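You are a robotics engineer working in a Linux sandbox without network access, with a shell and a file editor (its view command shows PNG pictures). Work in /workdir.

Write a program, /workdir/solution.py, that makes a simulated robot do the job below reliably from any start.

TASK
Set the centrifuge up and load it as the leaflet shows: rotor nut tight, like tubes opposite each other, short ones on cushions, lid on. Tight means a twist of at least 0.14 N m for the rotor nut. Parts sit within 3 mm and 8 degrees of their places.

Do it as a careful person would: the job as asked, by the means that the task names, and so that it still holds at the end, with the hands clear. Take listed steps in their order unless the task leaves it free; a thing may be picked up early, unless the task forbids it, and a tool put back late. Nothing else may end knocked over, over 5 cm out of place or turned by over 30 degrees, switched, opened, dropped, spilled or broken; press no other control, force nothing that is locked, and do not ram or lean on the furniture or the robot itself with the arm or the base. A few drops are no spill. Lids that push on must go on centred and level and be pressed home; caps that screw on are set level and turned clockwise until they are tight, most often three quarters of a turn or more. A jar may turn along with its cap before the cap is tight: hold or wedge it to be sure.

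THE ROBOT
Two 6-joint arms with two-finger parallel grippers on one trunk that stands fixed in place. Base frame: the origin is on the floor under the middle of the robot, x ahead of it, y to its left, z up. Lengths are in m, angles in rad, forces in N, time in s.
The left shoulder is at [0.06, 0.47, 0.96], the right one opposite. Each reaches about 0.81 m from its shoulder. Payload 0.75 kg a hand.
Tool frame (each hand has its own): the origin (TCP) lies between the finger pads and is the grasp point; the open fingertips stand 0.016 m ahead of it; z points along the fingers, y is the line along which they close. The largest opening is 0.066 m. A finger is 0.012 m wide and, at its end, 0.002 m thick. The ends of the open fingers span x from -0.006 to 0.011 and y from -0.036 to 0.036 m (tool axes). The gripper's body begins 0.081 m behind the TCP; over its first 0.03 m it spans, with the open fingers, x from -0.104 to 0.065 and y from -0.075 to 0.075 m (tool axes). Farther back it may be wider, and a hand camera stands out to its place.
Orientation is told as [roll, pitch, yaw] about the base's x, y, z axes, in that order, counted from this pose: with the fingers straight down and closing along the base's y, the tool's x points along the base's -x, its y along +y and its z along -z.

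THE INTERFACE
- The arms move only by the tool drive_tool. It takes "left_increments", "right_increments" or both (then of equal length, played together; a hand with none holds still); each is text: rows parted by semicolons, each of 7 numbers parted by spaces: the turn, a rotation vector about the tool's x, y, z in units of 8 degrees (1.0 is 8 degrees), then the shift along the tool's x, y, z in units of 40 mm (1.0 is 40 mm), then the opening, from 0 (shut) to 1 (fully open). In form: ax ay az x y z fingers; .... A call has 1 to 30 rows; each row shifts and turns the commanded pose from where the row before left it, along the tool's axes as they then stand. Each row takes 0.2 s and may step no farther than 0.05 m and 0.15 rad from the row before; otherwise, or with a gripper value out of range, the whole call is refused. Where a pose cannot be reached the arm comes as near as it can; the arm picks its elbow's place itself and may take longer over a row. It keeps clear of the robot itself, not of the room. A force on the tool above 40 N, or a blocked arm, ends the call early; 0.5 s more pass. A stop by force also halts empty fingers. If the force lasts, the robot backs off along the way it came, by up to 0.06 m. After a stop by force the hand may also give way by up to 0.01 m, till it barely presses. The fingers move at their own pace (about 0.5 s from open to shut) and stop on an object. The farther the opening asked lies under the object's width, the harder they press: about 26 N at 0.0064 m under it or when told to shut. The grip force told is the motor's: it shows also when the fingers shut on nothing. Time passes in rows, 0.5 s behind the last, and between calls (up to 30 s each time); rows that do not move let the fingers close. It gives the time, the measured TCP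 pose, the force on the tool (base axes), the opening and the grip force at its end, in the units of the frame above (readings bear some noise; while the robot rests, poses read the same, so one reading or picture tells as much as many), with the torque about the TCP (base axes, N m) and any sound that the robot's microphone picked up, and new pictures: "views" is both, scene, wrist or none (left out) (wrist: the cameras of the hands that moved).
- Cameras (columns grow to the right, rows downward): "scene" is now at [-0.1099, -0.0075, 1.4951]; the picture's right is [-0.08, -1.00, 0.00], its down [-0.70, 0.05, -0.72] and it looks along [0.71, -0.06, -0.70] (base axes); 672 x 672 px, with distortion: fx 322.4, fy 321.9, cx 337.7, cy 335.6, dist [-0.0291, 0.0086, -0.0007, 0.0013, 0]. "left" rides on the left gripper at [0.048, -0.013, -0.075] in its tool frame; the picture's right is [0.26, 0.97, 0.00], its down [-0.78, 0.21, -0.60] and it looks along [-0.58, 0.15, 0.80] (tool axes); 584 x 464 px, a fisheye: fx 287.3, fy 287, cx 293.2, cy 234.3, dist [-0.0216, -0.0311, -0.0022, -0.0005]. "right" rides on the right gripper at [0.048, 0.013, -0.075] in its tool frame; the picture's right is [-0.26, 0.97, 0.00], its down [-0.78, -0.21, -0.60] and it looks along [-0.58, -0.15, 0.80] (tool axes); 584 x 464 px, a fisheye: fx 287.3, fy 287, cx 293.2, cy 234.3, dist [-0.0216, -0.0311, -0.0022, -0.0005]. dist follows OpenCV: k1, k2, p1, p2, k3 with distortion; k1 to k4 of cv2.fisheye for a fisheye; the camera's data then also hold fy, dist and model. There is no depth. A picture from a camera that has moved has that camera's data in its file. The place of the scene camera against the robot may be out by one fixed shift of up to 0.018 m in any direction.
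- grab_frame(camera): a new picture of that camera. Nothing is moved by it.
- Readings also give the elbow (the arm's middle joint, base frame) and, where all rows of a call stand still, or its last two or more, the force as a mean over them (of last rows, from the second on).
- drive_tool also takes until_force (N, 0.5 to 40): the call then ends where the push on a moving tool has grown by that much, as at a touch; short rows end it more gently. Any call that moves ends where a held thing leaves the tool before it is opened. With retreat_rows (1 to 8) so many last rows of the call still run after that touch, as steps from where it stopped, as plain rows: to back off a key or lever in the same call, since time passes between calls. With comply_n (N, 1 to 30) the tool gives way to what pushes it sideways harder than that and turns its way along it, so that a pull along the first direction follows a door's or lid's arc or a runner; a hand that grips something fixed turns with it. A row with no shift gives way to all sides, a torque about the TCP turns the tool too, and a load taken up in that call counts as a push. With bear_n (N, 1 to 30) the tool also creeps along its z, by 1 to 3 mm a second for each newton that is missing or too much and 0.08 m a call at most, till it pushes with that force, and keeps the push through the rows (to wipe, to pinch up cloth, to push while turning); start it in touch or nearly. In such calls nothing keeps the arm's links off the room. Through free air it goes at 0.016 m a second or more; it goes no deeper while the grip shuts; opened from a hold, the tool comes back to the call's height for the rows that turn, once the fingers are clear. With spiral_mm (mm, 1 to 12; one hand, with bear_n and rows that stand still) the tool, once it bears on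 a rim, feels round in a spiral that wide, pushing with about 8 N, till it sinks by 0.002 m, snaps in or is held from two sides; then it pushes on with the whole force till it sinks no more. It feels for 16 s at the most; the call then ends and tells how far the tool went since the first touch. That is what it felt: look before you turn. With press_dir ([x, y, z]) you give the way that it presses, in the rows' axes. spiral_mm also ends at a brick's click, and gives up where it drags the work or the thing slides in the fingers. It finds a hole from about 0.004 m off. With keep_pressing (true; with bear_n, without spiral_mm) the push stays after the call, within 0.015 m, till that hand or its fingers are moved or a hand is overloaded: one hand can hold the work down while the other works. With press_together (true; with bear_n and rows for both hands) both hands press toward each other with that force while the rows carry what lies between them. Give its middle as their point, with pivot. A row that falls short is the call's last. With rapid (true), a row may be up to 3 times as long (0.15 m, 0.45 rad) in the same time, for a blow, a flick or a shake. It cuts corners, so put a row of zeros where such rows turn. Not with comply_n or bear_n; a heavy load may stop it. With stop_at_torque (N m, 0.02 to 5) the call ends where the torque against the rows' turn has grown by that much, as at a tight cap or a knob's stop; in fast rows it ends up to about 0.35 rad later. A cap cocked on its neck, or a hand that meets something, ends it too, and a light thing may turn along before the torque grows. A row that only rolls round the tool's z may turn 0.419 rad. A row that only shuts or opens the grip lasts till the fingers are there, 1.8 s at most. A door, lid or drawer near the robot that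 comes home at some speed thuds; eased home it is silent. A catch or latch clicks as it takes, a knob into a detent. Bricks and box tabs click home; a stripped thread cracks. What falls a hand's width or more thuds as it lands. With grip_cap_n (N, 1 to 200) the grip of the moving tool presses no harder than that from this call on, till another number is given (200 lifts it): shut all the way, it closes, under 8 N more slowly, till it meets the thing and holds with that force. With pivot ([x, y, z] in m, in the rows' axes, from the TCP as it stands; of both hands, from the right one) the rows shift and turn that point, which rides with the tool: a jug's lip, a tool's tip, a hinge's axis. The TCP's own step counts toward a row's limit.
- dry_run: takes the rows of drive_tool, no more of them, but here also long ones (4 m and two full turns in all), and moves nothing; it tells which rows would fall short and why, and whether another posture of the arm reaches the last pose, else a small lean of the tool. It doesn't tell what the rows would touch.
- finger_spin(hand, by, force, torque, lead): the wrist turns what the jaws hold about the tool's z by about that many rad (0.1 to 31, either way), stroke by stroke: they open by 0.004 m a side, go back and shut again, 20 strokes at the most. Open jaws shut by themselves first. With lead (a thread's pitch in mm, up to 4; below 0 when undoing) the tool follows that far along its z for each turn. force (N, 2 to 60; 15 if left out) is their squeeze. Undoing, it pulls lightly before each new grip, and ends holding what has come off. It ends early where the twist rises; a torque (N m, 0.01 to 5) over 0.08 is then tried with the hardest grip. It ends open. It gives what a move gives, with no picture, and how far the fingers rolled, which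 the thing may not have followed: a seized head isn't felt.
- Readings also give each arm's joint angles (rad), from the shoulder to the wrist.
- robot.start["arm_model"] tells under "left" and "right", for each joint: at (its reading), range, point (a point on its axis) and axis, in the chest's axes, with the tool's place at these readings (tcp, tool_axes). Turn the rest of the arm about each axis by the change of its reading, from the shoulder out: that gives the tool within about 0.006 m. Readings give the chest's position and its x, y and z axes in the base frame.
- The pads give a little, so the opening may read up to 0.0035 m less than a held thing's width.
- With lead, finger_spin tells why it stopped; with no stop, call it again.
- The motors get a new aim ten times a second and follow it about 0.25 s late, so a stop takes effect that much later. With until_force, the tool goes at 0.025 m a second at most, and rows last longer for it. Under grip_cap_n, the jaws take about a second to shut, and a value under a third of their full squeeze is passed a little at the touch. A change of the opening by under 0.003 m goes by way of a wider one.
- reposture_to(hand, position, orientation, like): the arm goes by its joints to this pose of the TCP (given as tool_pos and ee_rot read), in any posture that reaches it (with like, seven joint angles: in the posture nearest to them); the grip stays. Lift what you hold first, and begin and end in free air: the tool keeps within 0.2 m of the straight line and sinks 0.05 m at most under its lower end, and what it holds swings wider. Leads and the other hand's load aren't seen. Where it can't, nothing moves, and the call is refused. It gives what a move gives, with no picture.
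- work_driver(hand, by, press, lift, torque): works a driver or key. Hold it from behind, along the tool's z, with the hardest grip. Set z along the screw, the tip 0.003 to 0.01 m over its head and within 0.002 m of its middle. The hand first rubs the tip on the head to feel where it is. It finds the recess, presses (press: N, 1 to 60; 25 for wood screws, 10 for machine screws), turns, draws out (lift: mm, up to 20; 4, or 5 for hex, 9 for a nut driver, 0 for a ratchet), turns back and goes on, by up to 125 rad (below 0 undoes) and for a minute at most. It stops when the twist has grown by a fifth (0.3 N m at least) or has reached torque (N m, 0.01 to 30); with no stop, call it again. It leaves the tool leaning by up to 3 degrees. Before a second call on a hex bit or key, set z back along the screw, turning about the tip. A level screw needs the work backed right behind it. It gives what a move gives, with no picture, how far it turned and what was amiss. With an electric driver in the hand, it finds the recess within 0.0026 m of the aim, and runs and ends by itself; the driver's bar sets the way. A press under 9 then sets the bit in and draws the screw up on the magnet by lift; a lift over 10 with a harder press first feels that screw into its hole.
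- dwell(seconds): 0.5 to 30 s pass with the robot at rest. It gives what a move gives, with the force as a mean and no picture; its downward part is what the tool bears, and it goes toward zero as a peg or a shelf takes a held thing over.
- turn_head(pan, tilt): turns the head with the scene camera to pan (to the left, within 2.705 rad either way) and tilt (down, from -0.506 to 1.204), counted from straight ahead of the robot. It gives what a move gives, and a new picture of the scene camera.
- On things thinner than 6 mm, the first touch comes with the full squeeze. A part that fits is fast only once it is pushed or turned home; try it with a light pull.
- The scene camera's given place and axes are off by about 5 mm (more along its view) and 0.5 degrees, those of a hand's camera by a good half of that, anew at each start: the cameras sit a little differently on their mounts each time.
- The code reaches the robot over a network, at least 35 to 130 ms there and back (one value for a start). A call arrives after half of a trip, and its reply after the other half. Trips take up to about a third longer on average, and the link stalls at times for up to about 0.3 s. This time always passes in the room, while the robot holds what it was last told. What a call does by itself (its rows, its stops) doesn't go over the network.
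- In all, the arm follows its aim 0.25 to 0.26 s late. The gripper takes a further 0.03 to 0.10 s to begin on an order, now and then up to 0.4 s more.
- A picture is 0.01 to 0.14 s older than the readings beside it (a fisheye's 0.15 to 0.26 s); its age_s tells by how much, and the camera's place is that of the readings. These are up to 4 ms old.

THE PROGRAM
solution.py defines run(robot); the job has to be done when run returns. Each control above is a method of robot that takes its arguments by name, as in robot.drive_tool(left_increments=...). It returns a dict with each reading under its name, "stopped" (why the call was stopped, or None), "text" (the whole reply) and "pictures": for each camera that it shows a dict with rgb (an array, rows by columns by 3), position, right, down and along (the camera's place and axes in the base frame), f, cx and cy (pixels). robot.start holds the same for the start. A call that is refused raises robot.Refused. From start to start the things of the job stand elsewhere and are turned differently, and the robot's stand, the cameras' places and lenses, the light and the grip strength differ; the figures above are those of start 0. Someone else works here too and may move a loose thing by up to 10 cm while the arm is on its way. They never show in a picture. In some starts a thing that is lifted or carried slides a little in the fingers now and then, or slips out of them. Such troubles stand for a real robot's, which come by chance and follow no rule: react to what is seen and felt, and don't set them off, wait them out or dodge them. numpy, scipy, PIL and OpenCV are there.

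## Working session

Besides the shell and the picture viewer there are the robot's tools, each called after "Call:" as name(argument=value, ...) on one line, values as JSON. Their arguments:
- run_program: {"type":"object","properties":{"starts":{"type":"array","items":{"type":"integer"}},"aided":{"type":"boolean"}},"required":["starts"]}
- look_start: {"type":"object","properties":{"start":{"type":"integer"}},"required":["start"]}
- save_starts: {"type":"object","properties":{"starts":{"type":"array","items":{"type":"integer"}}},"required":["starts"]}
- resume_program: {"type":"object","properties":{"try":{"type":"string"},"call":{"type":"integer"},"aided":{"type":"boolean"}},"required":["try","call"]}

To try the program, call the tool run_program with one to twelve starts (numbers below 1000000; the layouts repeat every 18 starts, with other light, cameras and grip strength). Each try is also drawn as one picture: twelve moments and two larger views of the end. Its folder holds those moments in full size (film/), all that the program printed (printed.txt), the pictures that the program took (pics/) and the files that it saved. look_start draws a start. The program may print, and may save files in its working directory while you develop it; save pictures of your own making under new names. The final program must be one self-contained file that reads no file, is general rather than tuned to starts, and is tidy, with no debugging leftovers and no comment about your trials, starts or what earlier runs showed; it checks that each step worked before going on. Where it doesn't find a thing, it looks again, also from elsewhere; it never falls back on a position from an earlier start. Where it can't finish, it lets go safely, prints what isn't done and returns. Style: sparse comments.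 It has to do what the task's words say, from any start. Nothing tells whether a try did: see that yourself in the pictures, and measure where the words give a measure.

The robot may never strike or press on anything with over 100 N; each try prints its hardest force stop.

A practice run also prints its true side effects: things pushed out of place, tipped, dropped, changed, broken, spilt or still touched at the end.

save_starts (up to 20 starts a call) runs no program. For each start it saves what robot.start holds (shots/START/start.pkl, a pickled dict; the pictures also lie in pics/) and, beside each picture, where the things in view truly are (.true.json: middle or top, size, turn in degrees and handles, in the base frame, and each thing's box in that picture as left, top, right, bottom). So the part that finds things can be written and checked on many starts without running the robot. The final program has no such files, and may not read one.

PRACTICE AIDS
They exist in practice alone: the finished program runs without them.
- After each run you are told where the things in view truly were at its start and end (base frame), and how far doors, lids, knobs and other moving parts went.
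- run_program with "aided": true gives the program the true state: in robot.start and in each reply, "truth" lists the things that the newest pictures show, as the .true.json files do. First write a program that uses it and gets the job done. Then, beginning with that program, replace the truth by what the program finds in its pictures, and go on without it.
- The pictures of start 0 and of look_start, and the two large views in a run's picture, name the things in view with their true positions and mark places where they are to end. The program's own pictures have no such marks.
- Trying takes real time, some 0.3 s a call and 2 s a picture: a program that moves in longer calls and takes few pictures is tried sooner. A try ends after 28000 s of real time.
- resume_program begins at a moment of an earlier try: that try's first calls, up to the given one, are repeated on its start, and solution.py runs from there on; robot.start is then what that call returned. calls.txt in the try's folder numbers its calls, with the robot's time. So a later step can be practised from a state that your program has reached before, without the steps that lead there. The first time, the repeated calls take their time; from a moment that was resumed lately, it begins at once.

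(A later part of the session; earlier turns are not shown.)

View /workdir/v/a.png

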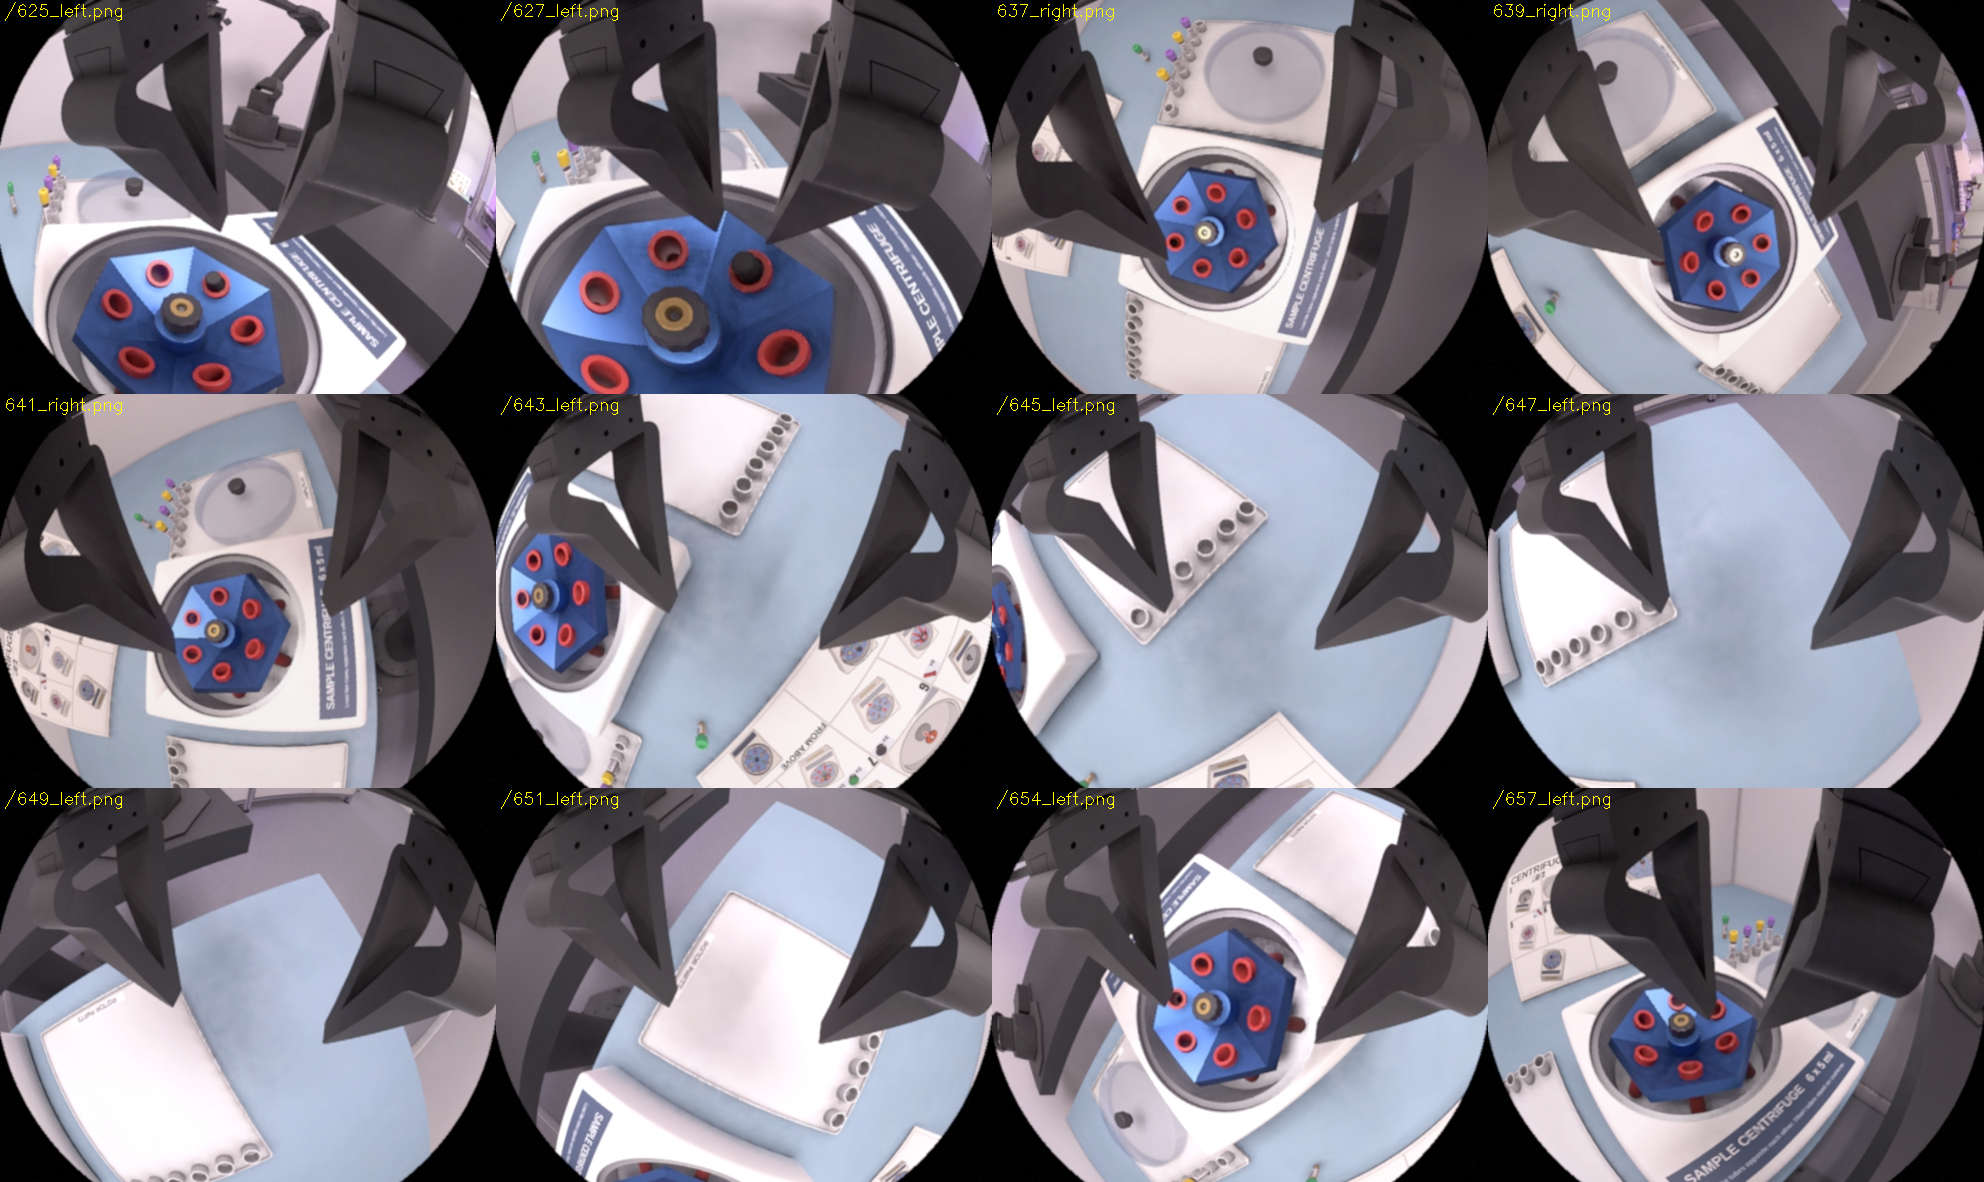

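```bash
cd /workdir && sed -n 1,44p src/p7_see.py | grep -v '#D$' ; sed -n 59,310p src/p7_see.py | grep -v '#D$'; sed -n 1,52p src/p5_bench.py | grep -v '#D$'; grep -n "def restore" -A22 dev/rec.py
```

```text
# ---------------------------------------------------------------- moving about and looking

def neutral(view, machine):
    """The camera's colour cast, from the grey bowl."""
    colour = np.median(view.at(view.rgb, view.project(carry(machine, hoop(0.06, BOWL_FLOOR, 60, ANY)[:, :3]))), 0)
    return colour / colour.mean()


def spot_machine(view, near, reach, swing):
    """The centrifuge's pose by its recess and its label, searched for round a pose."""
    shifts = grid(0, 0, 0, *(steps(r, 5 * MM if r > 0.15 else 4 * MM) for r in reach), 0)
    T = search([view], lambda eye: hoop(RECESS, DECK, 60, DARK), near, shifts)
    return search([view], label_outline, T, grid(0, 0, steps(swing, 0.03), 0, 0, 0))


class Station:
    def __init__(self, robot):
        self.robot, self.bench = robot, Bench()
        self.planner, self.arms = Planner(self.bench), [Arm(robot, side) for side in SHOULDER]
        self.arms[0].twin, self.arms[1].twin = self.arms[::-1]
        self.scene_white, self.scene_fix, self.watcher, self.origin = 1.0, np.eye(4), None, None

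    def home(self, arm):
        return arm.joints(move(SHOULDER[arm.side] + [0.22, 0, 0.09]) @ aim(0, 0))

    def nearest(self, point):
        return min(self.arms, key=lambda arm: norm(point - SHOULDER[arm.side]))

    def travel(self, arm, goal, opening=None):
        twin = arm.twin
        for _ in range(2):
            path = self.planner.way(arm, np.clip(goal, LOW, HIGH))
            if self.planner.apart(arm, path[::2], twin, twin.q).min() < 0.04:
                twin.follow(self.planner.way(twin, self.home(twin)))
                self.watcher = None
            if opening is not None:
                arm.grip = opening / STROKE
            if not arm.follow(path, 0.7 if arm.held else 1.1):
                return
            self.lift(arm)
        raise Trouble('the %s arm was stopped on its way' % arm.side)

    def wake(self):
        for arm in self.arms:
            arm.reposture(self.home(arm))
            arm.find_mount()

    def find_machine(self):
        for pan, tilt in ((0, 0.85), (0.3, 0.8), (-0.3, 0.8)):
            picture = self.robot.turn_head(pan=pan, tilt=tilt)['pictures']['scene']
            view = View(picture)
            T = spot_machine(view, move(0.45, 0, TABLE), (0.2, 0.4), np.pi)
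            T, matched = fit([view], machine_outline, T, spread([0, 0, 5], [20, 20, 0]), spans=(4, 3, 2, 2))
            if matched > 0.6:
                self.bench.machine.T, self.scene_white = T, neutral(view, T)
                return View(picture, self.scene_white)
        raise Trouble('the centrifuge was not found')

    def find_furniture(self, view):
        bench, y = self.bench, self.bench.machine.T[1, 3]
        shifts = steps(0.08, 8 * MM), steps(0.13, 8 * MM), 0
        bench.leaflet = search([view], leaflet_outline, move(0.77, y, TABLE), grid(0, 0, steps(0.28, 0.04), *shifts))
        turns = np.concatenate([steps(0.2, 0.04), steps(0.2, 0.04) + np.pi])
        bench.trays = [search([view], tray_outline, move(0.45, y + side, TABLE), grid(0, 0, turns, *shifts))
                       for side in (0.33, -0.33)]

    def calibrate(self):
        """Fits the arms' errors and the centrifuge's place to all sightings of it."""
        machine = self.bench.machine

        def residuals(x):
            M, found = move(x[0], x[1], TABLE) @ rz(x[2]), [(x[:2] - pos(machine.T)[:2]) / 0.02]
            for arm, errors in zip(self.arms, x[3:].reshape(2, -1)):
                found.append(errors / ERROR_SPREAD)
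                if arm.sightings:
                    q, camera = map(np.array, zip(*arm.sightings))
                    miss = untwist(inv(M @ camera) @ true_pose(arm.side, q, errors) @ arm.mount)
                    found.append((miss / spread(0.25, 1)).ravel())
            return np.concatenate(found)

        x = np.concatenate([pos(machine.T)[:2], [heading(machine.T)], *(arm.errors for arm in self.arms)])
        x = least_squares(residuals, x, loss='soft_l1', f_scale=2, x_scale=0.01, max_nfev=12).x
        machine.T = move(x[0], x[1], TABLE) @ rz(x[2])
        for arm, errors in zip(self.arms, x[3:].reshape(2, -1)):
            arm.errors = errors

    def get_bearings(self, arm):
        """Looks at the centrifuge from postures far apart, to learn what the arm's readings miss."""
        views, visited, machine = [], [], self.bench.machine
        for _ in range(10):
            q, steep = self.planner.viewpoints(arm, pos(machine.T) + 0.08 * UP, 0.24 if arm.sightings else 0.31)
            novelty = cdist(q * [3, 3, 2, 1, 1.5, 0.6], np.array(visited) * [3, 3, 2, 1, 1.5, 0.6]).min(1) if visited else -strain(q)
            visited.append(q[np.argmax(novelty - 0.4 * strain(q) - 0.05 * abs(q - arm.q).sum(1) + np.minimum(steep, 0.75) * 4)])
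            self.travel(arm, visited[-1])
            view, reach = arm.look(), 0.17 if len(arm.sightings) < 2 else 0.05
            turns = steps(reach, 0.014)
            T = search([view], machine_outline, machine.T, grid(turns, turns, steps(0.7 * reach, 0.03), 0, 0, steps(reach / 8, 0.02)), view.T)
            T, matched = fit([view], machine_outline, T, spread(4, 20), view.T, (12, 8, 6, 4, 3, 2, 2), machine.T)
            if matched > 0.85 and len(view.outline(machine_outline, T)) > 120:
                if not arm.sightings:
                    arm.white = neutral(view, T)
                else:
                    views.append((view, inv(T) @ view.T))
                arm.sightings.append((arm.q, inv(T) @ view.T))
                self.calibrate()
            if len(arm.sightings) >= 6:
                return views
        raise Trouble('the %s hand camera could not make out the centrifuge' % arm.side)

    def look_at(self, arm, target, distance, shun=()):
        q, steep = self.planner.viewpoints(arm, target, distance)
        if not len(q):
            return []
        cost = 4 * (1 - steep) + 0.3 * strain(q) + 0.1 * abs(q - arm.q).sum(1)
        for view in shun:
            cost += 2 * np.exp(-(norm(pos(arm.pose(q) @ arm.mount) - pos(view.T)) / 0.1) ** 2)
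        arm.fix = np.eye(4)
        self.travel(arm, q[cost.argmin()], None if arm.held else STROKE)
        return [arm.look()]

    def sweep(self, arm, shun=()):
        y, places = self.bench.machine.T[1, 3], ((0.64, 0.08), (0.65, 0.28), (0.62, 0.48), (0.38, 0.48), (0.38, 0.27))
        return [view for x, side in places
                for view in self.look_at(arm, np.array([x, y - MIRROR[arm.side] * side, TABLE]), 0.32, shun)]

    def survey(self):
        self.wake()
        scene = self.find_machine()
        self.find_furniture(scene)
        told, views, sightings = self.bench.machine.T, [], []
        for arm in self.arms:
            sightings += self.get_bearings(arm)
            self.park(self.arms[0])
        self.origin, self.scene_fix = pos(self.bench.machine.T), self.bench.machine.T @ inv(told)
        scene.T, self.bench.leaflet = self.scene_fix @ scene.T, self.scene_fix @ self.bench.leaflet
        for view, camera in sightings:
            view.T = self.bench.machine.T @ camera
        for arm in self.arms[::-1]:
            views += self.sweep(arm)
            self.park(arm)
        for i, tray in enumerate(self.scene_fix @ np.array(self.bench.trays)):
            near = [view for view in views if norm(pos(view.T) - pos(tray)) < 0.42]
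            self.bench.trays[i] = fit(near, tray_outline, tray, spread([0, 0, 3], [10, 10, 0]), spans=(10, 7, 5, 3))[0]
        for kind in KINDS:
            self.bench.find([scene, *views, *(view for view, _ in sightings)], kind, 0.6)

    def spot_tray(self, view, i, reach):
        """Finds a tray anew in a picture of its cups. Returns the share of its outline that was matched."""
        bench, shifts = self.bench, steps(reach, 4 * MM)
        view = view.without([hull for p in bench.parts if p.tray is None for hull in p.hulls()])
        cups = bench.trays[i] @ move(pos(HOLDERS).mean(0))
        T = search([view], tray_outline, bench.trays[i], grid(0, 0, steps(8 * reach, 0.03), shifts, shifts, 0), cups)
        T, matched = fit([view], tray_outline, T, spread([0.3, 0.3, 2], [4, 4, 1]), cups, (9, 6, 4, 3))
        if matched > 0.4:
            bench.trays[i] = T
        return matched

    def peer(self, i):
        """Looks down into a tray's cups: one that hides a cushion is much darker than the empty ones."""
        bench = self.bench
        free = [all(norm(pos(p.T) - cup) > 0.015 for p in bench.parts) for cup in pos(bench.trays[i] @ HOLDERS)]
        target = pos(bench.trays[i] @ HOLDERS).mean(0) + HOLDER_TOP * UP
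        views = self.look_at(self.nearest(target), target, 0.25) if sum(free) > 3 else []
        for view in views:
            if self.spot_tray(view, i, 0.024) > 0.4:
                cups = bench.trays[i] @ HOLDERS[free] @ move(TRAY_FLOOR * UP)
                tops = view.project(carry(cups, hoop(0.004, CUSHION.length, 12, ANY)[:, :3]))
                grey = np.where(view.at(view.blind, tops).any(1), np.inf, view.at(view.rgb, tops).mean((1, 2)))
                if grey.min() < 0.64 * np.median(grey) < np.inf:
                    bench.parts.append(Part(CUSHION, cups[grey.argmin()], i))
        return views

    def hunt(self, kind):
        """Looks for missing parts, first round where one was last, then all over the table."""
        bench, views = self.bench, []

        def searches():
            for last in [p.middle() for p in bench.missed if p.kind is kind][-1:] * 3:
                yield self.look_at(self.nearest(last), np.array([*last[:2], bench.floor(last)]), 0.3, views)
            for _ in range(2):
                for arm in self.arms:
                    yield self.sweep(arm, views) + self.look_at(arm, pos(bench.machine.T) + BOWL_FLOOR * UP, 0.3, views)
                    self.park(arm)
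                    yield [self.overview()]
                for i in range(len(bench.trays) if kind is CUSHION else 0):
                    yield self.peer(i)
                bench.missed = []

        search_on = searches()
        while bench.lacks(kind):
            new = next(search_on, None)
            if new is None:
                raise Missing('the %s was not found' % kind.name)
            views += new
            if bench.lacks(kind) and len(views) > kind.lies:
                bench.find(views, kind, 0.5)

    def notice(self, view, wanted):
        """Brings the other loose parts up to date with a picture."""
        bench = self.bench
        for i, tray in enumerate(bench.trays):
            if wanted.kind.radius < 0.02 and norm(pos(tray @ HOLDERS) - wanted.middle()).min() < 0.1:
                T, matched = fit([view.without([h for p in bench.parts for h in p.hulls()])], tray_outline, tray,
                                 spread([0, 0, 1], [4, 4, 0]), move(wanted.middle()), (9, 6, 4, 3))
                bench.trays[i] = T if matched > 0.4 else tray
        for part in [p for p in bench.parts if not p.seated and p is not wanted]:
            if norm(part.middle() - pos(view.T)) > 0.3 or not bench.in_sight(view, part):
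                continue
            patch = view.project(carry(part.T, part.kind.patch))
            if likeness(view, part.kind, part.T)[0] > 0.2 and part.kind.radius < 0.05:
                bench.refine([view], part, 3 * MM)
            elif not view.at(view.blind, patch).any():
                if view.at(view.mask(part.kind.hue, SHADES[-1]), 0.7 * patch + 0.3 * patch.mean(0)).mean() < 0.1:
                    bench.forget(part)
        for kind in KINDS:
            if bench.lacks(kind):
                bench.find([view], kind, 0.5)

    def uncluttered(self, view):
        things = [p for p in self.bench.parts if p.kind not in (ROTOR, LID) and self.bench.aboard(p) or p.kind is ROTOR and not p.seated]
        return view.without([hull for p in things for hull in p.hulls()] + view.arm.twin.hulls())

    def anchor(self, view, shape):
        """Corrects a hand's pose by where its camera sees the centrifuge."""
        arm, M, clear = view.arm, self.bench.machine.T, self.uncluttered(view)
        T, matched = fit([clear], shape, M, spread(0.7, 3), view.T, (9, 6, 4, 3, 2, 2))
        if matched < 0.7:
            turns = steps(0.045, 0.015)
            T = search([clear], shape, M, grid(turns, turns, turns[1::2], 0, 0, steps(0.008, 0.008)), view.T)
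            T, matched = fit([clear], shape, T, spread(1, 4), view.T, prior=M)
        if matched < 0.55 or len(clear.outline(shape, T)) < 40:
            return False
        arm.correct(M @ inv(T))
        view.T = M @ inv(T) @ view.T
        return True

    def track(self, rotor, views):
        """Finds how the rotor is turned on its spindle."""
        bench, shifts = self.bench, steps(2 * MM, 2 * MM)
        for view in views:
            self.anchor(view, bench.casing)
        clear = [self.uncluttered(view) for view in views]
        T = search(clear, bench.rotor_showing, rotor.T, grid(0, 0, steps(30 * DEG, DEG), shifts, shifts, 0), sigma=spread(6, 2))
        T, matched = fit(clear, bench.rotor_showing, T, spread([0.5, 0.5, 5], 1.5), spans=(4, 3, 2, 2))
        bench.turn_rotor(heading(inv(rotor.T) @ T) if matched > 0.4 else 0)

    def relocate(self, arm, near):
        """Finds the centrifuge anew once it has moved, and takes along what is in it."""
        bench, views = self.bench, []
        for reach in (0.03, 0.11, 0.11):
            views += self.look_at(arm, pos(near) + 0.08 * UP, 0.26 + reach / 2, views)
            for view in views[-1:]:
                view = view.without(arm.twin.hulls() + (arm.twin.held.hulls() if arm.twin.held else []))
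                T = spot_machine(view, near, (reach, reach), 0.6)
                T, matched = fit([view], bench.casing, T, spread([1, 1, 5], [10, 10, 3]), spans=(9, 6, 4, 3, 2, 2))
                if matched > 0.6:
                    shift = level(T) @ inv(bench.machine.T)
                    for part in [p for p in bench.parts if bench.aboard(p) and p is not arm.twin.held] + [bench.machine]:
                        part.T = shift @ part.T
                    return
        raise Trouble('the centrifuge was lost from sight')

    def watch(self, arm, busy):
        """Brings an idle arm to where its camera sees the other hand's work from the side, clear of its postures."""
        target, across = pos(self.bench.machine.T) + DECK * UP, arm.twin.pose(busy[-1])[:3, 1]
        q, steep = map(np.concatenate, zip(*(self.planner.viewpoints(arm, target, d) for d in (0.27, 0.32, 0.38, 0.45))))
        line_of_sight = target - pos(arm.pose(q) @ arm.mount)
        cost = (6 * abs(steep - 0.7) + 0.3 * strain(q) + 0.15 * abs(q - arm.q).sum(1) + 15 * norm(line_of_sight)
                + 8 * norm(pos(arm.pose(q)) - SHOULDER[arm.side]) - 3 * np.minimum(abs(unit(line_of_sight) @ across), 0.5))
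        q = q[np.argsort(cost)]
        busy = np.vstack([busy, self.planner.way(arm.twin, busy[0])[::3]])
        for goal in (goal for goal in q if self.planner.apart(arm, goal, arm.twin, busy)[0] > 0.055):
            if abs(goal - arm.q).max() > 0.15 or self.watcher is not arm:
                arm.fix = np.eye(4)
                self.travel(arm, goal, STROKE)
            self.watcher = arm
            return
        self.watcher = None
        self.park(arm)

    def sight(self, arm, own=None):


# ---------------------------------------------------------------- what stands on the table

def first(option):
    return option[0]


def likeness(view, kind, T):
    """How well the best blob of a picture fits a part in a pose, and that blob."""
    middle = carry(T, kind.middle)
    blobs = view.blobs(kind.hue)
    if not blobs or view.at(view.blind, view.project(middle)):
        return 0.0, None
    expected = Blob(view.project(carry(T, kind.patch)))
    size = np.linalg.norm(expected.axes)
    leeway = view.f[0] * (0.012 + 0.005 / norm(middle - pos(view.T))) + 0.15 * size
    misfits = [(norm(b.middle - expected.middle) / leeway) ** 2
               + (np.linalg.norm(b.axes - expected.axes) / (0.16 * size + 0.5)) ** 2 for b in blobs]
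    return np.exp(-min(misfits)) * min(1, size / 8), blobs[int(np.argmin(misfits))]


def fit_slope(views, kind, T):
    """The pose of a fallen part that may have one end up on something, and the share of its outline that was matched."""
    for reach in (1, 1, 0.4):
        shifts = steps(6 * MM, 3 * MM) * reach
        twists = grid(steps(0.32, 0.08) * reach, steps(0.32, 0.08) * reach, 0, shifts, shifts, shifts)
        T = search(views, kind.outline, T, twists, along(carry(T, kind.middle), axis(T)), spread(40, 8))
    return fit(views, kind.outline, T, spread(5, 5), move(carry(T, kind.middle)), (4, 3, 2, 2))


class Bench:
    def __init__(self):
        self.machine, self.leaflet, self.trays, self.parts = Part(None, None), None, [], []
        self.missed = []

    def all(self, kind, seated=False):
        return [p for p in self.parts if p.kind is kind and p.seated == seated]

    def lacks(self, kind):
        return sum(p.kind is kind for p in self.parts) < kind.count

    def floor(self, points):
        """The height of the surface under points."""
        height = np.zeros(np.shape(points)[:-1])
        for tray in self.trays:
            height[(abs(carry(inv(tray), points)[..., :2]) < TRAY_HALF).all(-1)] = TRAY_FLOOR
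        P = carry(inv(self.machine.T), points)[..., :2]
        height[(abs(P - BODY_MIDDLE) < BODY_HALF).all(-1)] = DECK
        height[norm(P) < BOWL] = SHAFT_TOP if self.all(ROTOR, True) else BOWL_FLOOR
        return TABLE + height

82:def restore(robot):
83-    LOG['robot']=robot; LOG['t0']=time.time()
84-    if robot.start['clock']<1: return None
85-    path=open('/workdir/dev/resume.txt').read().strip(); robot.n=int(os.path.basename(path)[:-4])
86-    job=thaw(path,robot); job.arms[0].twin,job.arms[1].twin=job.arms[::-1]; job.__dict__.setdefault('watcher',None); job.bench.__dict__.setdefault('missed',[])
87-    for a in job.arms:
88-        if a.side+'_tool_pos' in robot.start: a.read(robot.start)
89-        a.__dict__.setdefault('bias',np.zeros(6)); a.reposture(a.q)
90-    return job
91-def finish(robot):
92-    note('end: %d calls %d pics, %.0f s, %.0f s waiting'%(robot.n,robot.pics,time.time()-LOG['t0'],robot.busy))
```

```bash
cd /workdir && sed -n 60,211p src/p4_arm.py | grep -v '#D$'; grep -n -E "^(PAD|FINGER|MOUTH|ROTOR_TURN|STROKE)" -A2 src/*.py; grep -h "collar 0" runs/03*/log.txt | awk '{print $4}' | sort | uniq -c
```

```text
    def joints(self, T):
        e = self.errors
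        q = ideal = inverse(self.side, move(-e[18:]) @ inv(self.fix) @ T @ inv(twist(e[12:18])))
        for _ in range(2):
            q = ideal - e[:6] - e[6:12] * gravity(self.side, q)
        q[..., 2] = np.where(ideal[..., 2] < CRANK + 0.05, np.minimum(q[..., 2], ideal[..., 2]), q[..., 2])
        return q

    def forearm(self, q):
        elbow = move(SHOULDER[self.side]) @ rz(MIRROR[self.side] * q[..., 0]) @ ry(q[..., 1]) @ move(UPPER)
        return carry(elbow @ ry(q[..., 2]), np.linspace([0, 0, 0], [0, 0, FORE], 7))

    def hulls(self):
        cube = np.array(list(itertools.product((-0.035, 0.035), repeat=3)))
        return ([carry(self.pose(), hull) for hull in hand_hulls(self.side, self.opening)]
                + [(self.forearm(self.q)[:, None] + cube).reshape(-1, 3)])

    def look(self):
        view = View(self.robot.grab_frame(camera=self.side)['pictures'][self.side], self.white)
        self.q = inverse(self.side, view.T @ inv(self.told_mount))
        view.T = self.mount
        view.paint(view.blind, finger_hulls(self.opening), 2)
        view.arm, view.T = self, self.pose() @ self.mount
        return view

    def find_mount(self):
        """Finds the camera's place on the hand from the open fingers' edges."""
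        view = View(self.robot.grab_frame(camera=self.side)['pictures'][self.side])
        view.T, shifts = self.told_mount, steps(9 * MM, MM)
        T = search([view], finger_outline, np.eye(4), grid(0, 0, 0, shifts, shifts, shifts))
        T, matched = fit([view], finger_outline, T, spread(0.25, 3), about=view.T, prior=np.eye(4))
        self.mount = inv(T) @ self.told_mount
        return matched

    def call(self, control, **arguments):
        reply = getattr(self.robot, control)(**arguments)
        for arm in (self, self.twin):
            arm.read(reply)
            arm.order = arm.q if reply['stopped'] else arm.order
        return reply

    def dropped(self):
        return self.held is not None and self.opening < self.held.kind.grip_radius

    def carry_on(self, stopped):
        """Takes up the commands again after a stop, and checks that the fingers still hold their part."""
        if stopped:
            for arm in (self, self.twin):
                arm.reposture(arm.q)
        if self.dropped():
            raise Trouble('the %s slipped out of the fingers' % self.held.kind.name)
        return stopped

    def drive(self, rows, **options):
        """Plays rows of turns and shifts. Returns why the arm stopped early, or None."""
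        text = '; '.join(' '.join('%.6f' % v for v in (*row / np.repeat([8 * DEG, 0.04], 3), self.grip)) for row in rows)
        reply = self.call('drive_tool', **{self.side + '_increments': text}, **options)
        stopped = reply['stopped'] or ('out of reach' if 'out of reach' in reply['text'] else None)
        return self.carry_on(stopped or 'bear_n' in options)

    def send(self, orders):
        """Plays commanded joint angles, one to a row."""
        for i in range(0, len(orders), 30):
            T = forward(self.side, np.vstack([self.order, *orders[i:i + 30]]))
            rows = untwist(inv(T[:-1]) @ T[1:])
            self.order = orders[i:i + 30][-1]
            stopped = self.drive(rows, rapid=bool((norm(rows[:, :3]) > 0.145).any() or (norm(rows[:, 3:]) > 0.048).any()))
            if stopped:
                return stopped
        return None

    def lead(self, q):
        """How far the command must lie ahead of the joints for their sag, their friction and the load."""
        return SAG * gravity(self.side, q) + self.taut * PLAY + self.bias

    def reposture(self, q):
        """Gives the arm its command outright, which is more exact than rows are."""
        self.taut = np.sign(np.round((q - self.q) / (0.06 * DEG)))
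        order = np.clip(q + self.lead(q), LOW - 0.03, HIGH + 0.015)
        T = forward(self.side, order) @ ry(np.pi)
        try:
            reply = self.call('reposture_to', hand=self.side, position=pos(T).tolist(), like=np.insert(order, 2, 0).tolist(),
                              orientation=Rotation.from_matrix(T[:3, :3]).as_euler('xyz').tolist())
        except self.robot.Refused as refusal:  #R except self.robot.Refused:
            return None if q is self.q else self.send(list(np.linspace(self.order, order, 4)[1:]))
        self.order = self.order if reply['stopped'] else order
        return reply['stopped']

    def slacken(self):
        self.bias = np.zeros(6)
        self.reposture(self.q)

    def bear(self, direction, force, **options):
        self.drive(np.zeros((1 if options else 15, 6)), bear_n=force, press_dir=(direction @ self.pose()[:3, :3]).tolist(), **options)

    def follow(self, path, speed=1.0):
        """Goes through joint angles, easing in and out, and leads each joint by its sag and its friction."""
        orders = [self.order]
        for a, b in zip([self.q, *path], path):
            moving = abs(b - a) > 0.05 * DEG
            self.taut, before = np.where(moving, np.sign(b - a), self.taut), self.taut
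            orders.append(np.where(moving & (self.taut != before), a + self.lead(b) - 0.2 * self.taut * PLAY, orders[-1]))
            orders.append(np.where(moving, b + self.lead(b), orders[-1]))
        fine = np.vstack([orders[0]] + [np.linspace(a, b, 5)[1:] for a, b in zip(orders, orders[1:])])
        T = forward(self.side, fine)
        d = untwist(inv(T[:-1]) @ T[1:])
        effort = np.max([norm(d[:, :3]) / 0.125, norm(d[:, 3:]) / 0.04, abs(np.diff(fine, axis=0)).max(1) / 0.14], 0)
        effort = np.concatenate([[0], np.cumsum(effort / np.tile(np.repeat([1, speed], 4), len(path)) + 1e-9)])
        count = int(np.ceil(effort[-1]))
        pace = np.ones(count) if count < 4 else np.concatenate([[0.4, 0.8], np.ones(count - 2), [0.65, 0.3]])
        marks = np.cumsum(pace) / pace.sum() * effort[-1]
        rows = list(np.column_stack([np.interp(marks, effort, column) for column in fine.T]))
        return self.send(rows + rows[-1:])

    def glide(self, *poses, speed=0.6):
        """Takes the tool along straight lines."""
        way = [self.pose()]
        for T in poses:
            start, step = way[-1], untwist(inv(way[-1]) @ T)
            way += [start @ twist(step * s) for s in np.linspace(0, 1, int(norm(step[3:]) / 0.02 + norm(step[:3]) / 0.2) + 2)[1:]]
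        path = np.clip(self.joints(np.array(way[1:])), LOW, HIGH)
        if not self.follow(path, speed):
            self.bias = self.bias + 0.5 * np.clip(path[-1] - self.q, -DEG, DEG)

    def nudge(self, T, gain=0.35):
        """One small step to a tool pose; what the joints fall short is added to their lead."""
        q = np.clip(self.joints(T), LOW, HIGH)
        stopped = self.carry_on(self.reposture(q))
        self.bias = self.bias + gain * (q - self.q)
        return stopped

    def settle(self, goal, leeway, stride=0.012):
        """Nudges the tool down to a pose, till the pads are within some leeway of theirs or get no nearer."""
        away = [np.inf] * 3
        for attempt in range(9):
            miss = untwist(inv(goal @ move(PAD)) @ self.pose() @ move(PAD))
            away.append(norm(miss[3:]))
            if norm(miss / leeway) < 1.2 + 0.2 * attempt:
                break
            if away[-1] > max(0.8 * away[-4], 3 * MM):
                return self.slacken()
            above = self.pose()[2, 3] - goal[2, 3]
            self.nudge(move(max(above - stride, 0) * UP) @ goal)

    def jaws(self, opening):
        self.grip = float(np.clip(opening / STROKE, 0, 1))
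        return self.send([self.order] * 2)
src/p3_things.py:5:STROKE, PAD = 0.066, np.array([0.0037, 0, 0.0115])
src/p3_things.py-6-# Sections of a finger, in mm: z, the span of x, and the span of y counted outward from half the opening.
src/p3_things.py:7:FINGER = np.array([[16.5, -1, 8.5, -0.6, 1.5], [0, -7, 12, 1, 8.6], [-18, -13.5, 15.5, 2.8, 16.3], [-36, -20, 19, 4.5, 24],
src/p3_things.py-8-                   [-48, -24.5, 28, 5, 28], [-57, -27, 27, 6, 28], [-81, -22, 22, 6, 28]]) * MM
src/p3_things.py:9:FINGER_EDGES = np.array([[[-2.2, -0.25, 12.0], [-24.9, 6.0, -50.8]], [[3.05, -0.63, 15.34], [0.09, -0.61, 15.48]],
src/p3_things.py-10-                         [[15.5, 17.0, -19.4], [8.57, 2.24, 15.2]], [[0.51, 1.87, -7.15], [-14.0, 5.8, -47.5]],
src/p3_things.py-11-                         [[6.53, 3.76, -23.7], [3.19, 1.79, -5.76]]]) * MM
--
src/p3_things.py:107:MOUTH = move(0.0519, 0, 0.0363) @ ry(-LEAN)
src/p3_things.py-108-
src/p3_things.py-109-
    133 0.00
      1 0.17
```

```bash
cd /workdir && sed -n 36,59p src/p4_arm.py; cat dev/rec.py | cut -c1-200; cat dev/ld.py; cat runs/039_start223/pics/608_left.json | head -c 900; echo; grep -n "collar 0.17" runs/03*/log.txt; grep -n "def turn_rotor" -B6 -A22 src/p5_bench.py; grep -n "^class View" -A22 src/p2_vision.py
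```

```text
        self.grip, self.held, self.hold, self.source, self.white = 1.0, None, None, None, 1.0
        self.read(robot.start)
        self.order, self.taut, self.bias = self.q.copy(), np.zeros(6), np.zeros(6)
        self.told_mount = self.mount = inv(forward(side, self.q)) @ View(robot.start['pictures'][side]).T

    def read(self, reply):
        side, T = self.side, move(reply[self.side + '_tool_pos'])
        T[:3, :3] = Rotation.from_euler('xyz', reply[side + '_ee_rot']).as_matrix()
        q = np.delete(reply[side + '_joint angles'], 2)
        J = rates(lambda q: forward(side, q), q) / spread(0.04, 0.1)[:, None]
        miss = untwist(inv(forward(side, q)) @ T @ ry(np.pi)) / spread(0.04, 0.1)
        self.q = q + np.linalg.solve(J.T @ J + np.eye(6) / (0.04 * DEG) ** 2, J.T @ miss)
        self.opening, self.force = reply[side + '_opening'], np.array(reply[side + '_ft_force'])
        self.torque = np.array(reply[side + '_wrist_torque'])
        if self.held:
            self.held.T = self.pose() @ self.hold

    def pose(self, q=None):
        return self.fix @ true_pose(self.side, self.q if q is None else q, self.errors)

    def correct(self, motion):
        self.fix = motion @ self.fix
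        if self.held:
            self.held.T = self.pose() @ self.hold

LIMIT = 3400
class Recorder:
    """Passes calls on to the robot and keeps the replies."""
    def __init__(s, robot):
        s.robot, s.Refused, s.start, s.n, s.t0 = robot, robot.Refused, robot.start, 0, time.time()
        s.f = open('calls.pkl', 'wb'); s.keep('start', {}, robot.start); s.truth = robot.start.get('truth'); s.pics = 0; s.busy = 0
    def keep(s, name, kw, r):
        r = {k: v for k, v in r.items() if k not in SHOULDER and k != 'scene'}
        if r.get('pictures'): r['pictures'] = {c: {**p, 'rgb': cv2.imencode('.png', p['rgb'])[1]} for c, p in r['pictures'].items()}
        pickle.dump((name, kw, r), s.f); s.f.flush()
    def __getattr__(s, name):
        def call(**kw):
            if time.time() - s.t0 > LIMIT: raise Done('time')
            t = time.time(); r = getattr(s.robot, name)(**kw); s.busy += time.time() - t; s.n += 1; s.keep(name, kw, r)
            if r.get('pictures'): s.truth = r.get('truth'); s.pics += 1
            return r
        return call
def records(folder):
    out = []
    with open(folder + '/calls.pkl', 'rb') as f:
        while True:
            try: out.append(pickle.load(f))
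            except EOFError: return out
def unpack(r):
    r = dict(r)
    if r.get('pictures'): r['pictures'] = {c: {**p, 'rgb': cv2.imdecode(p['rgb'], 1)} for c, p in r['pictures'].items()}
    return r
class Done(BaseException): pass
class Replayer:
    def __init__(s, folder, n=0):
        s.log = records(folder); s.n = n; s.start = unpack(s.log[n][2]); s.Refused = KeyError; s.truth = s.start.get('truth'); s.t0 = time.time(); s.pics = 0; s.busy = 0
    def __getattr__(s, name):
        def call(**kw):
            s.n += 1
            if s.n >= len(s.log) or s.log[s.n][0] != name: raise Done((s.n, name))
            r = unpack(s.log[s.n][2])
            if r.get('pictures'): s.truth = r.get('truth')
            return r
        return call
LOG={'t0':time.time(),'robot':None,'shows':[],'f':None,'n':0}
def note(*a):
    r=LOG['robot']
    if LOG['f'] is None: LOG['f']=open('log.txt','w') if r is not None and not isinstance(r,Replayer) else sys.stdout
    print('%3d %4d'%(r.n if r else 0,time.time()-LOG['t0']),*a,file=LOG['f'],flush=True)
def show(tag,view,shape,T):
    r=LOG['robot']; E=view.outline(shape,T)
    if not len(E): return
    uv=view.project(E[:,:3]); c=(uv.min(0)+uv.max(0))/2; h=int(max(45,np.ptp(uv,axis=0).max()/2+15))
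    os.makedirs('show',exist_ok=True); LOG['n']+=1
    cv2.imwrite('show/%04d_%03d_%s.jpg'%(r.n,LOG['n'],tag),draw(view,[E],c=c.astype(int),h=h,sc=190/h,text='%d %s'%(r.n,tag),gain=1.3))
class _P(pickle.Pickler):
    def persistent_id(s,o):
        if isinstance(o,Kind): return o.name
        if type(o).__name__=='method': return 'method'
        if type(o).__name__=='function' and o.__name__ in ('<lambda>','swept'): return 'barred'
        if isinstance(o,(Recorder,Replayer)): return 'robot'
        if isinstance(o,type) and o.__name__ in ('Job','Arm','Bench','Planner','Part','Seat','Stopover','Bed'): return 'class '+o.__name__
def snapshot(job):
    r=LOG['robot']; os.makedirs('snap',exist_ok=True)
    with open('snap/%04d.pkl'%r.n,'wb') as f: _P(f).dump(job)
    note('snapshot',round(time.time()-LOG['t0']))
def thaw(path,robot):
    class U(pickle.Unpickler):
        def persistent_load(s,i): return robot if i=='robot' else None if i in ('method','barred') else globals()[i[6:]] if i.startswith('class ') else [k for k in KINDS if k.name==i][0]
    job=U(open(path,'rb')).load(); job.planner.__dict__.setdefault('failed',[]); job.planner.barred=lambda P:np.zeros(len(P),bool)
    for p in job.bench.parts+job.bench.__dict__.get('missed',[]): p.__dict__.setdefault('tray',None)
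    if job.__dict__.get('origin') is None: job.origin=pos(job.bench.machine.T)
    steps=[('finding the things','survey'),('making room','make_room'),('damper ring','fit_ring'),('rotor','fit_rotor'),('rotor nut','fit_nut'),('sleeves','fit_sleeves'),('cushions','fit_cushions'),('
    if 'steps' in job.__dict__: steps=steps[[n for n,_ in steps].index(job.steps[0][0]):] if job.steps else []
    else: steps=steps[1+('room' in job.__dict__.get('seats',{})):]; job.rotor,job.sleeves=None,[]
    job.steps=[(n,getattr(job,m)) for n,m in steps]
    def fill(*seats):
        for s in seats: s.part=s.part or next((p for p in job.bench.all(s.kind,True) if norm(s.offset(p))<0.012),None)
        return Job.fill(job,*seats)
    def pair(arms,seats):
        done=[k for k,s in enumerate(seats) for p in job.bench.all(CUSHION,True) if norm(s.offset(p))<0.012]
        return done[0]%3 if done else Planner.easiest_pair(job.planner,arms,seats)
    fill.__name__=pair.__name__='<lambda>'; job.fill,job.planner.easiest_pair=fill,pair
    return job
def dev_truth(name): return [(t['centre'],t['tilt']) for t in LOG['robot'].truth or [] if name in t['name']]
def restore(robot):
    LOG['robot']=robot; LOG['t0']=time.time()
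    if robot.start['clock']<1: return None
    path=open('/workdir/dev/resume.txt').read().strip(); robot.n=int(os.path.basename(path)[:-4])
    job=thaw(path,robot); job.arms[0].twin,job.arms[1].twin=job.arms[::-1]; job.__dict__.setdefault('watcher',None); job.bench.__dict__.setdefault('missed',[])
    for a in job.arms:
        if a.side+'_tool_pos' in robot.start: a.read(robot.start)
        a.__dict__.setdefault('bias',np.zeros(6)); a.reposture(a.q)
    return job
def finish(robot):
    note('end: %d calls %d pics, %.0f s, %.0f s waiting'%(robot.n,robot.pics,time.time()-LOG['t0'],robot.busy))
import glob, os
for f in sorted(glob.glob('/workdir/'+os.environ.get('SRC','src')+'/p*.py'))+['/workdir/dev/dbg.py','/workdir/dev/rec.py']: exec(compile(open(f).read(),f,'exec'))
{"position": [0.3789, 0.0323, 0.9796], "right": [0.1729, 0.8888, -0.4244], "down": [0.9301, -0.0056, 0.3673], "along": [0.3241, -0.4582, -0.8277], "f": 287.3, "cx": 293.2, "cy": 234.3, "fy": 287.0, "dist": [-0.0216, -0.0311, -0.0022, -0.0005], "model": "fisheye", "age_s": 0.247}
runs/038_start117/log.txt:718:762 2952   collar 0.17
90-            return np.vstack([rim_outline(eye), placed(T, self.rotor_showing(carry(inv(T), eye)))])
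91-        return machine_outline(eye)
92-
93-    def rotor_turn(self):
94-        return heading(inv(self.machine.T) @ self.all(ROTOR, True)[0].T)
95-
96:    def turn_rotor(self, by):
97-        """The rotor turns freely on the spindle and takes its load along."""
98-        M, rotor = self.machine.T, self.all(ROTOR, True)[0]
99-        rotor.T = M @ move(0, 0, ROTOR_FOOT) @ rz(self.rotor_turn() + by)
100-        for part in (p for p in self.parts if p.seated and p.kind.lies):
101-            part.T = M @ rz(by) @ inv(M) @ part.T
102-
103-    def in_sight(self, view, part):
104-        return (not view.at(view.blind, view.project(part.middle()))
105-                and self.gap(np.linspace(part.middle(), pos(view.T), 60), [part]).min() > 0)
106-
107-    def shaded(self, point, eyes):
108-        """Whether the centrifuge's casing hides a point on the table from each of some places."""
109-        share = np.clip((TABLE + DECK - point[2]) / np.maximum(eyes[..., 2:] - point[2], MM), 0, 1)
110-        crossing = carry(inv(self.machine.T), point + share * (eyes - point))[..., :2]
111-        return (abs(crossing - BODY_MIDDLE) < BODY_HALF).all(-1) & (self.floor(point) < TABLE + TRAY_RIM)
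112-
113-    def unhidden(self, view, part):
114-        """A picture without the places where other things stand in front of a part."""
115-        def away(thing):
116-            return norm(thing.middle() - pos(view.T))
117-
118-        hulls = [hull for p in self.parts if p is not part and p.kind.radius < 0.05 and away(p) < away(part) for hull in p.hulls()]
89:class View:
90-    def __init__(self, picture, white=1.0):
91-        self.rgb = cv2.GaussianBlur(picture['rgb'].astype(np.float32) / np.float32(white), (0, 0), 0.7)
92-        self.size = np.array(self.rgb.shape[1::-1])
93-        self.fisheye, self.k = picture['model'] == 'fisheye', np.array(picture['dist'], float)
94-        self.f, self.c = np.array([picture['f'], picture['fy']]), np.array([picture['cx'], picture['cy']])
95-        u, _, vt = np.linalg.svd(np.column_stack([picture['right'], picture['down'], picture['along']]))
96-        self.T = move(picture['position'])
97-        self.T[:3, :3] = u @ vt
98-        self.blind = np.ones(self.rgb.shape[:2], np.uint8)
99-        self.blind[3:-3, 3:-3] = 0
100-        if self.fisheye:
101-            rows, columns = np.indices(self.blind.shape)
102-            self.blind[np.hypot(columns - self.c[0], rows - self.c[1]) > 280] = 1
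103-        self.exposure = np.percentile(self.rgb[::4, ::4].max(2)[self.blind[::4, ::4] == 0], 80)
104-        self.slopes, self.patches = None, {}
105-
106-    def lens(self, X):
107-        k = self.k
108-        if self.fisheye:
109-            r = np.hypot(X[..., 0], X[..., 1]) + 1e-12
110-            t = np.minimum(np.arctan2(r, X[..., 2]), 1.3)
111-            return X[..., :2] * (t * np.polyval([*k[::-1], 1], t * t) / r)[..., None] * self.f + self.c
```

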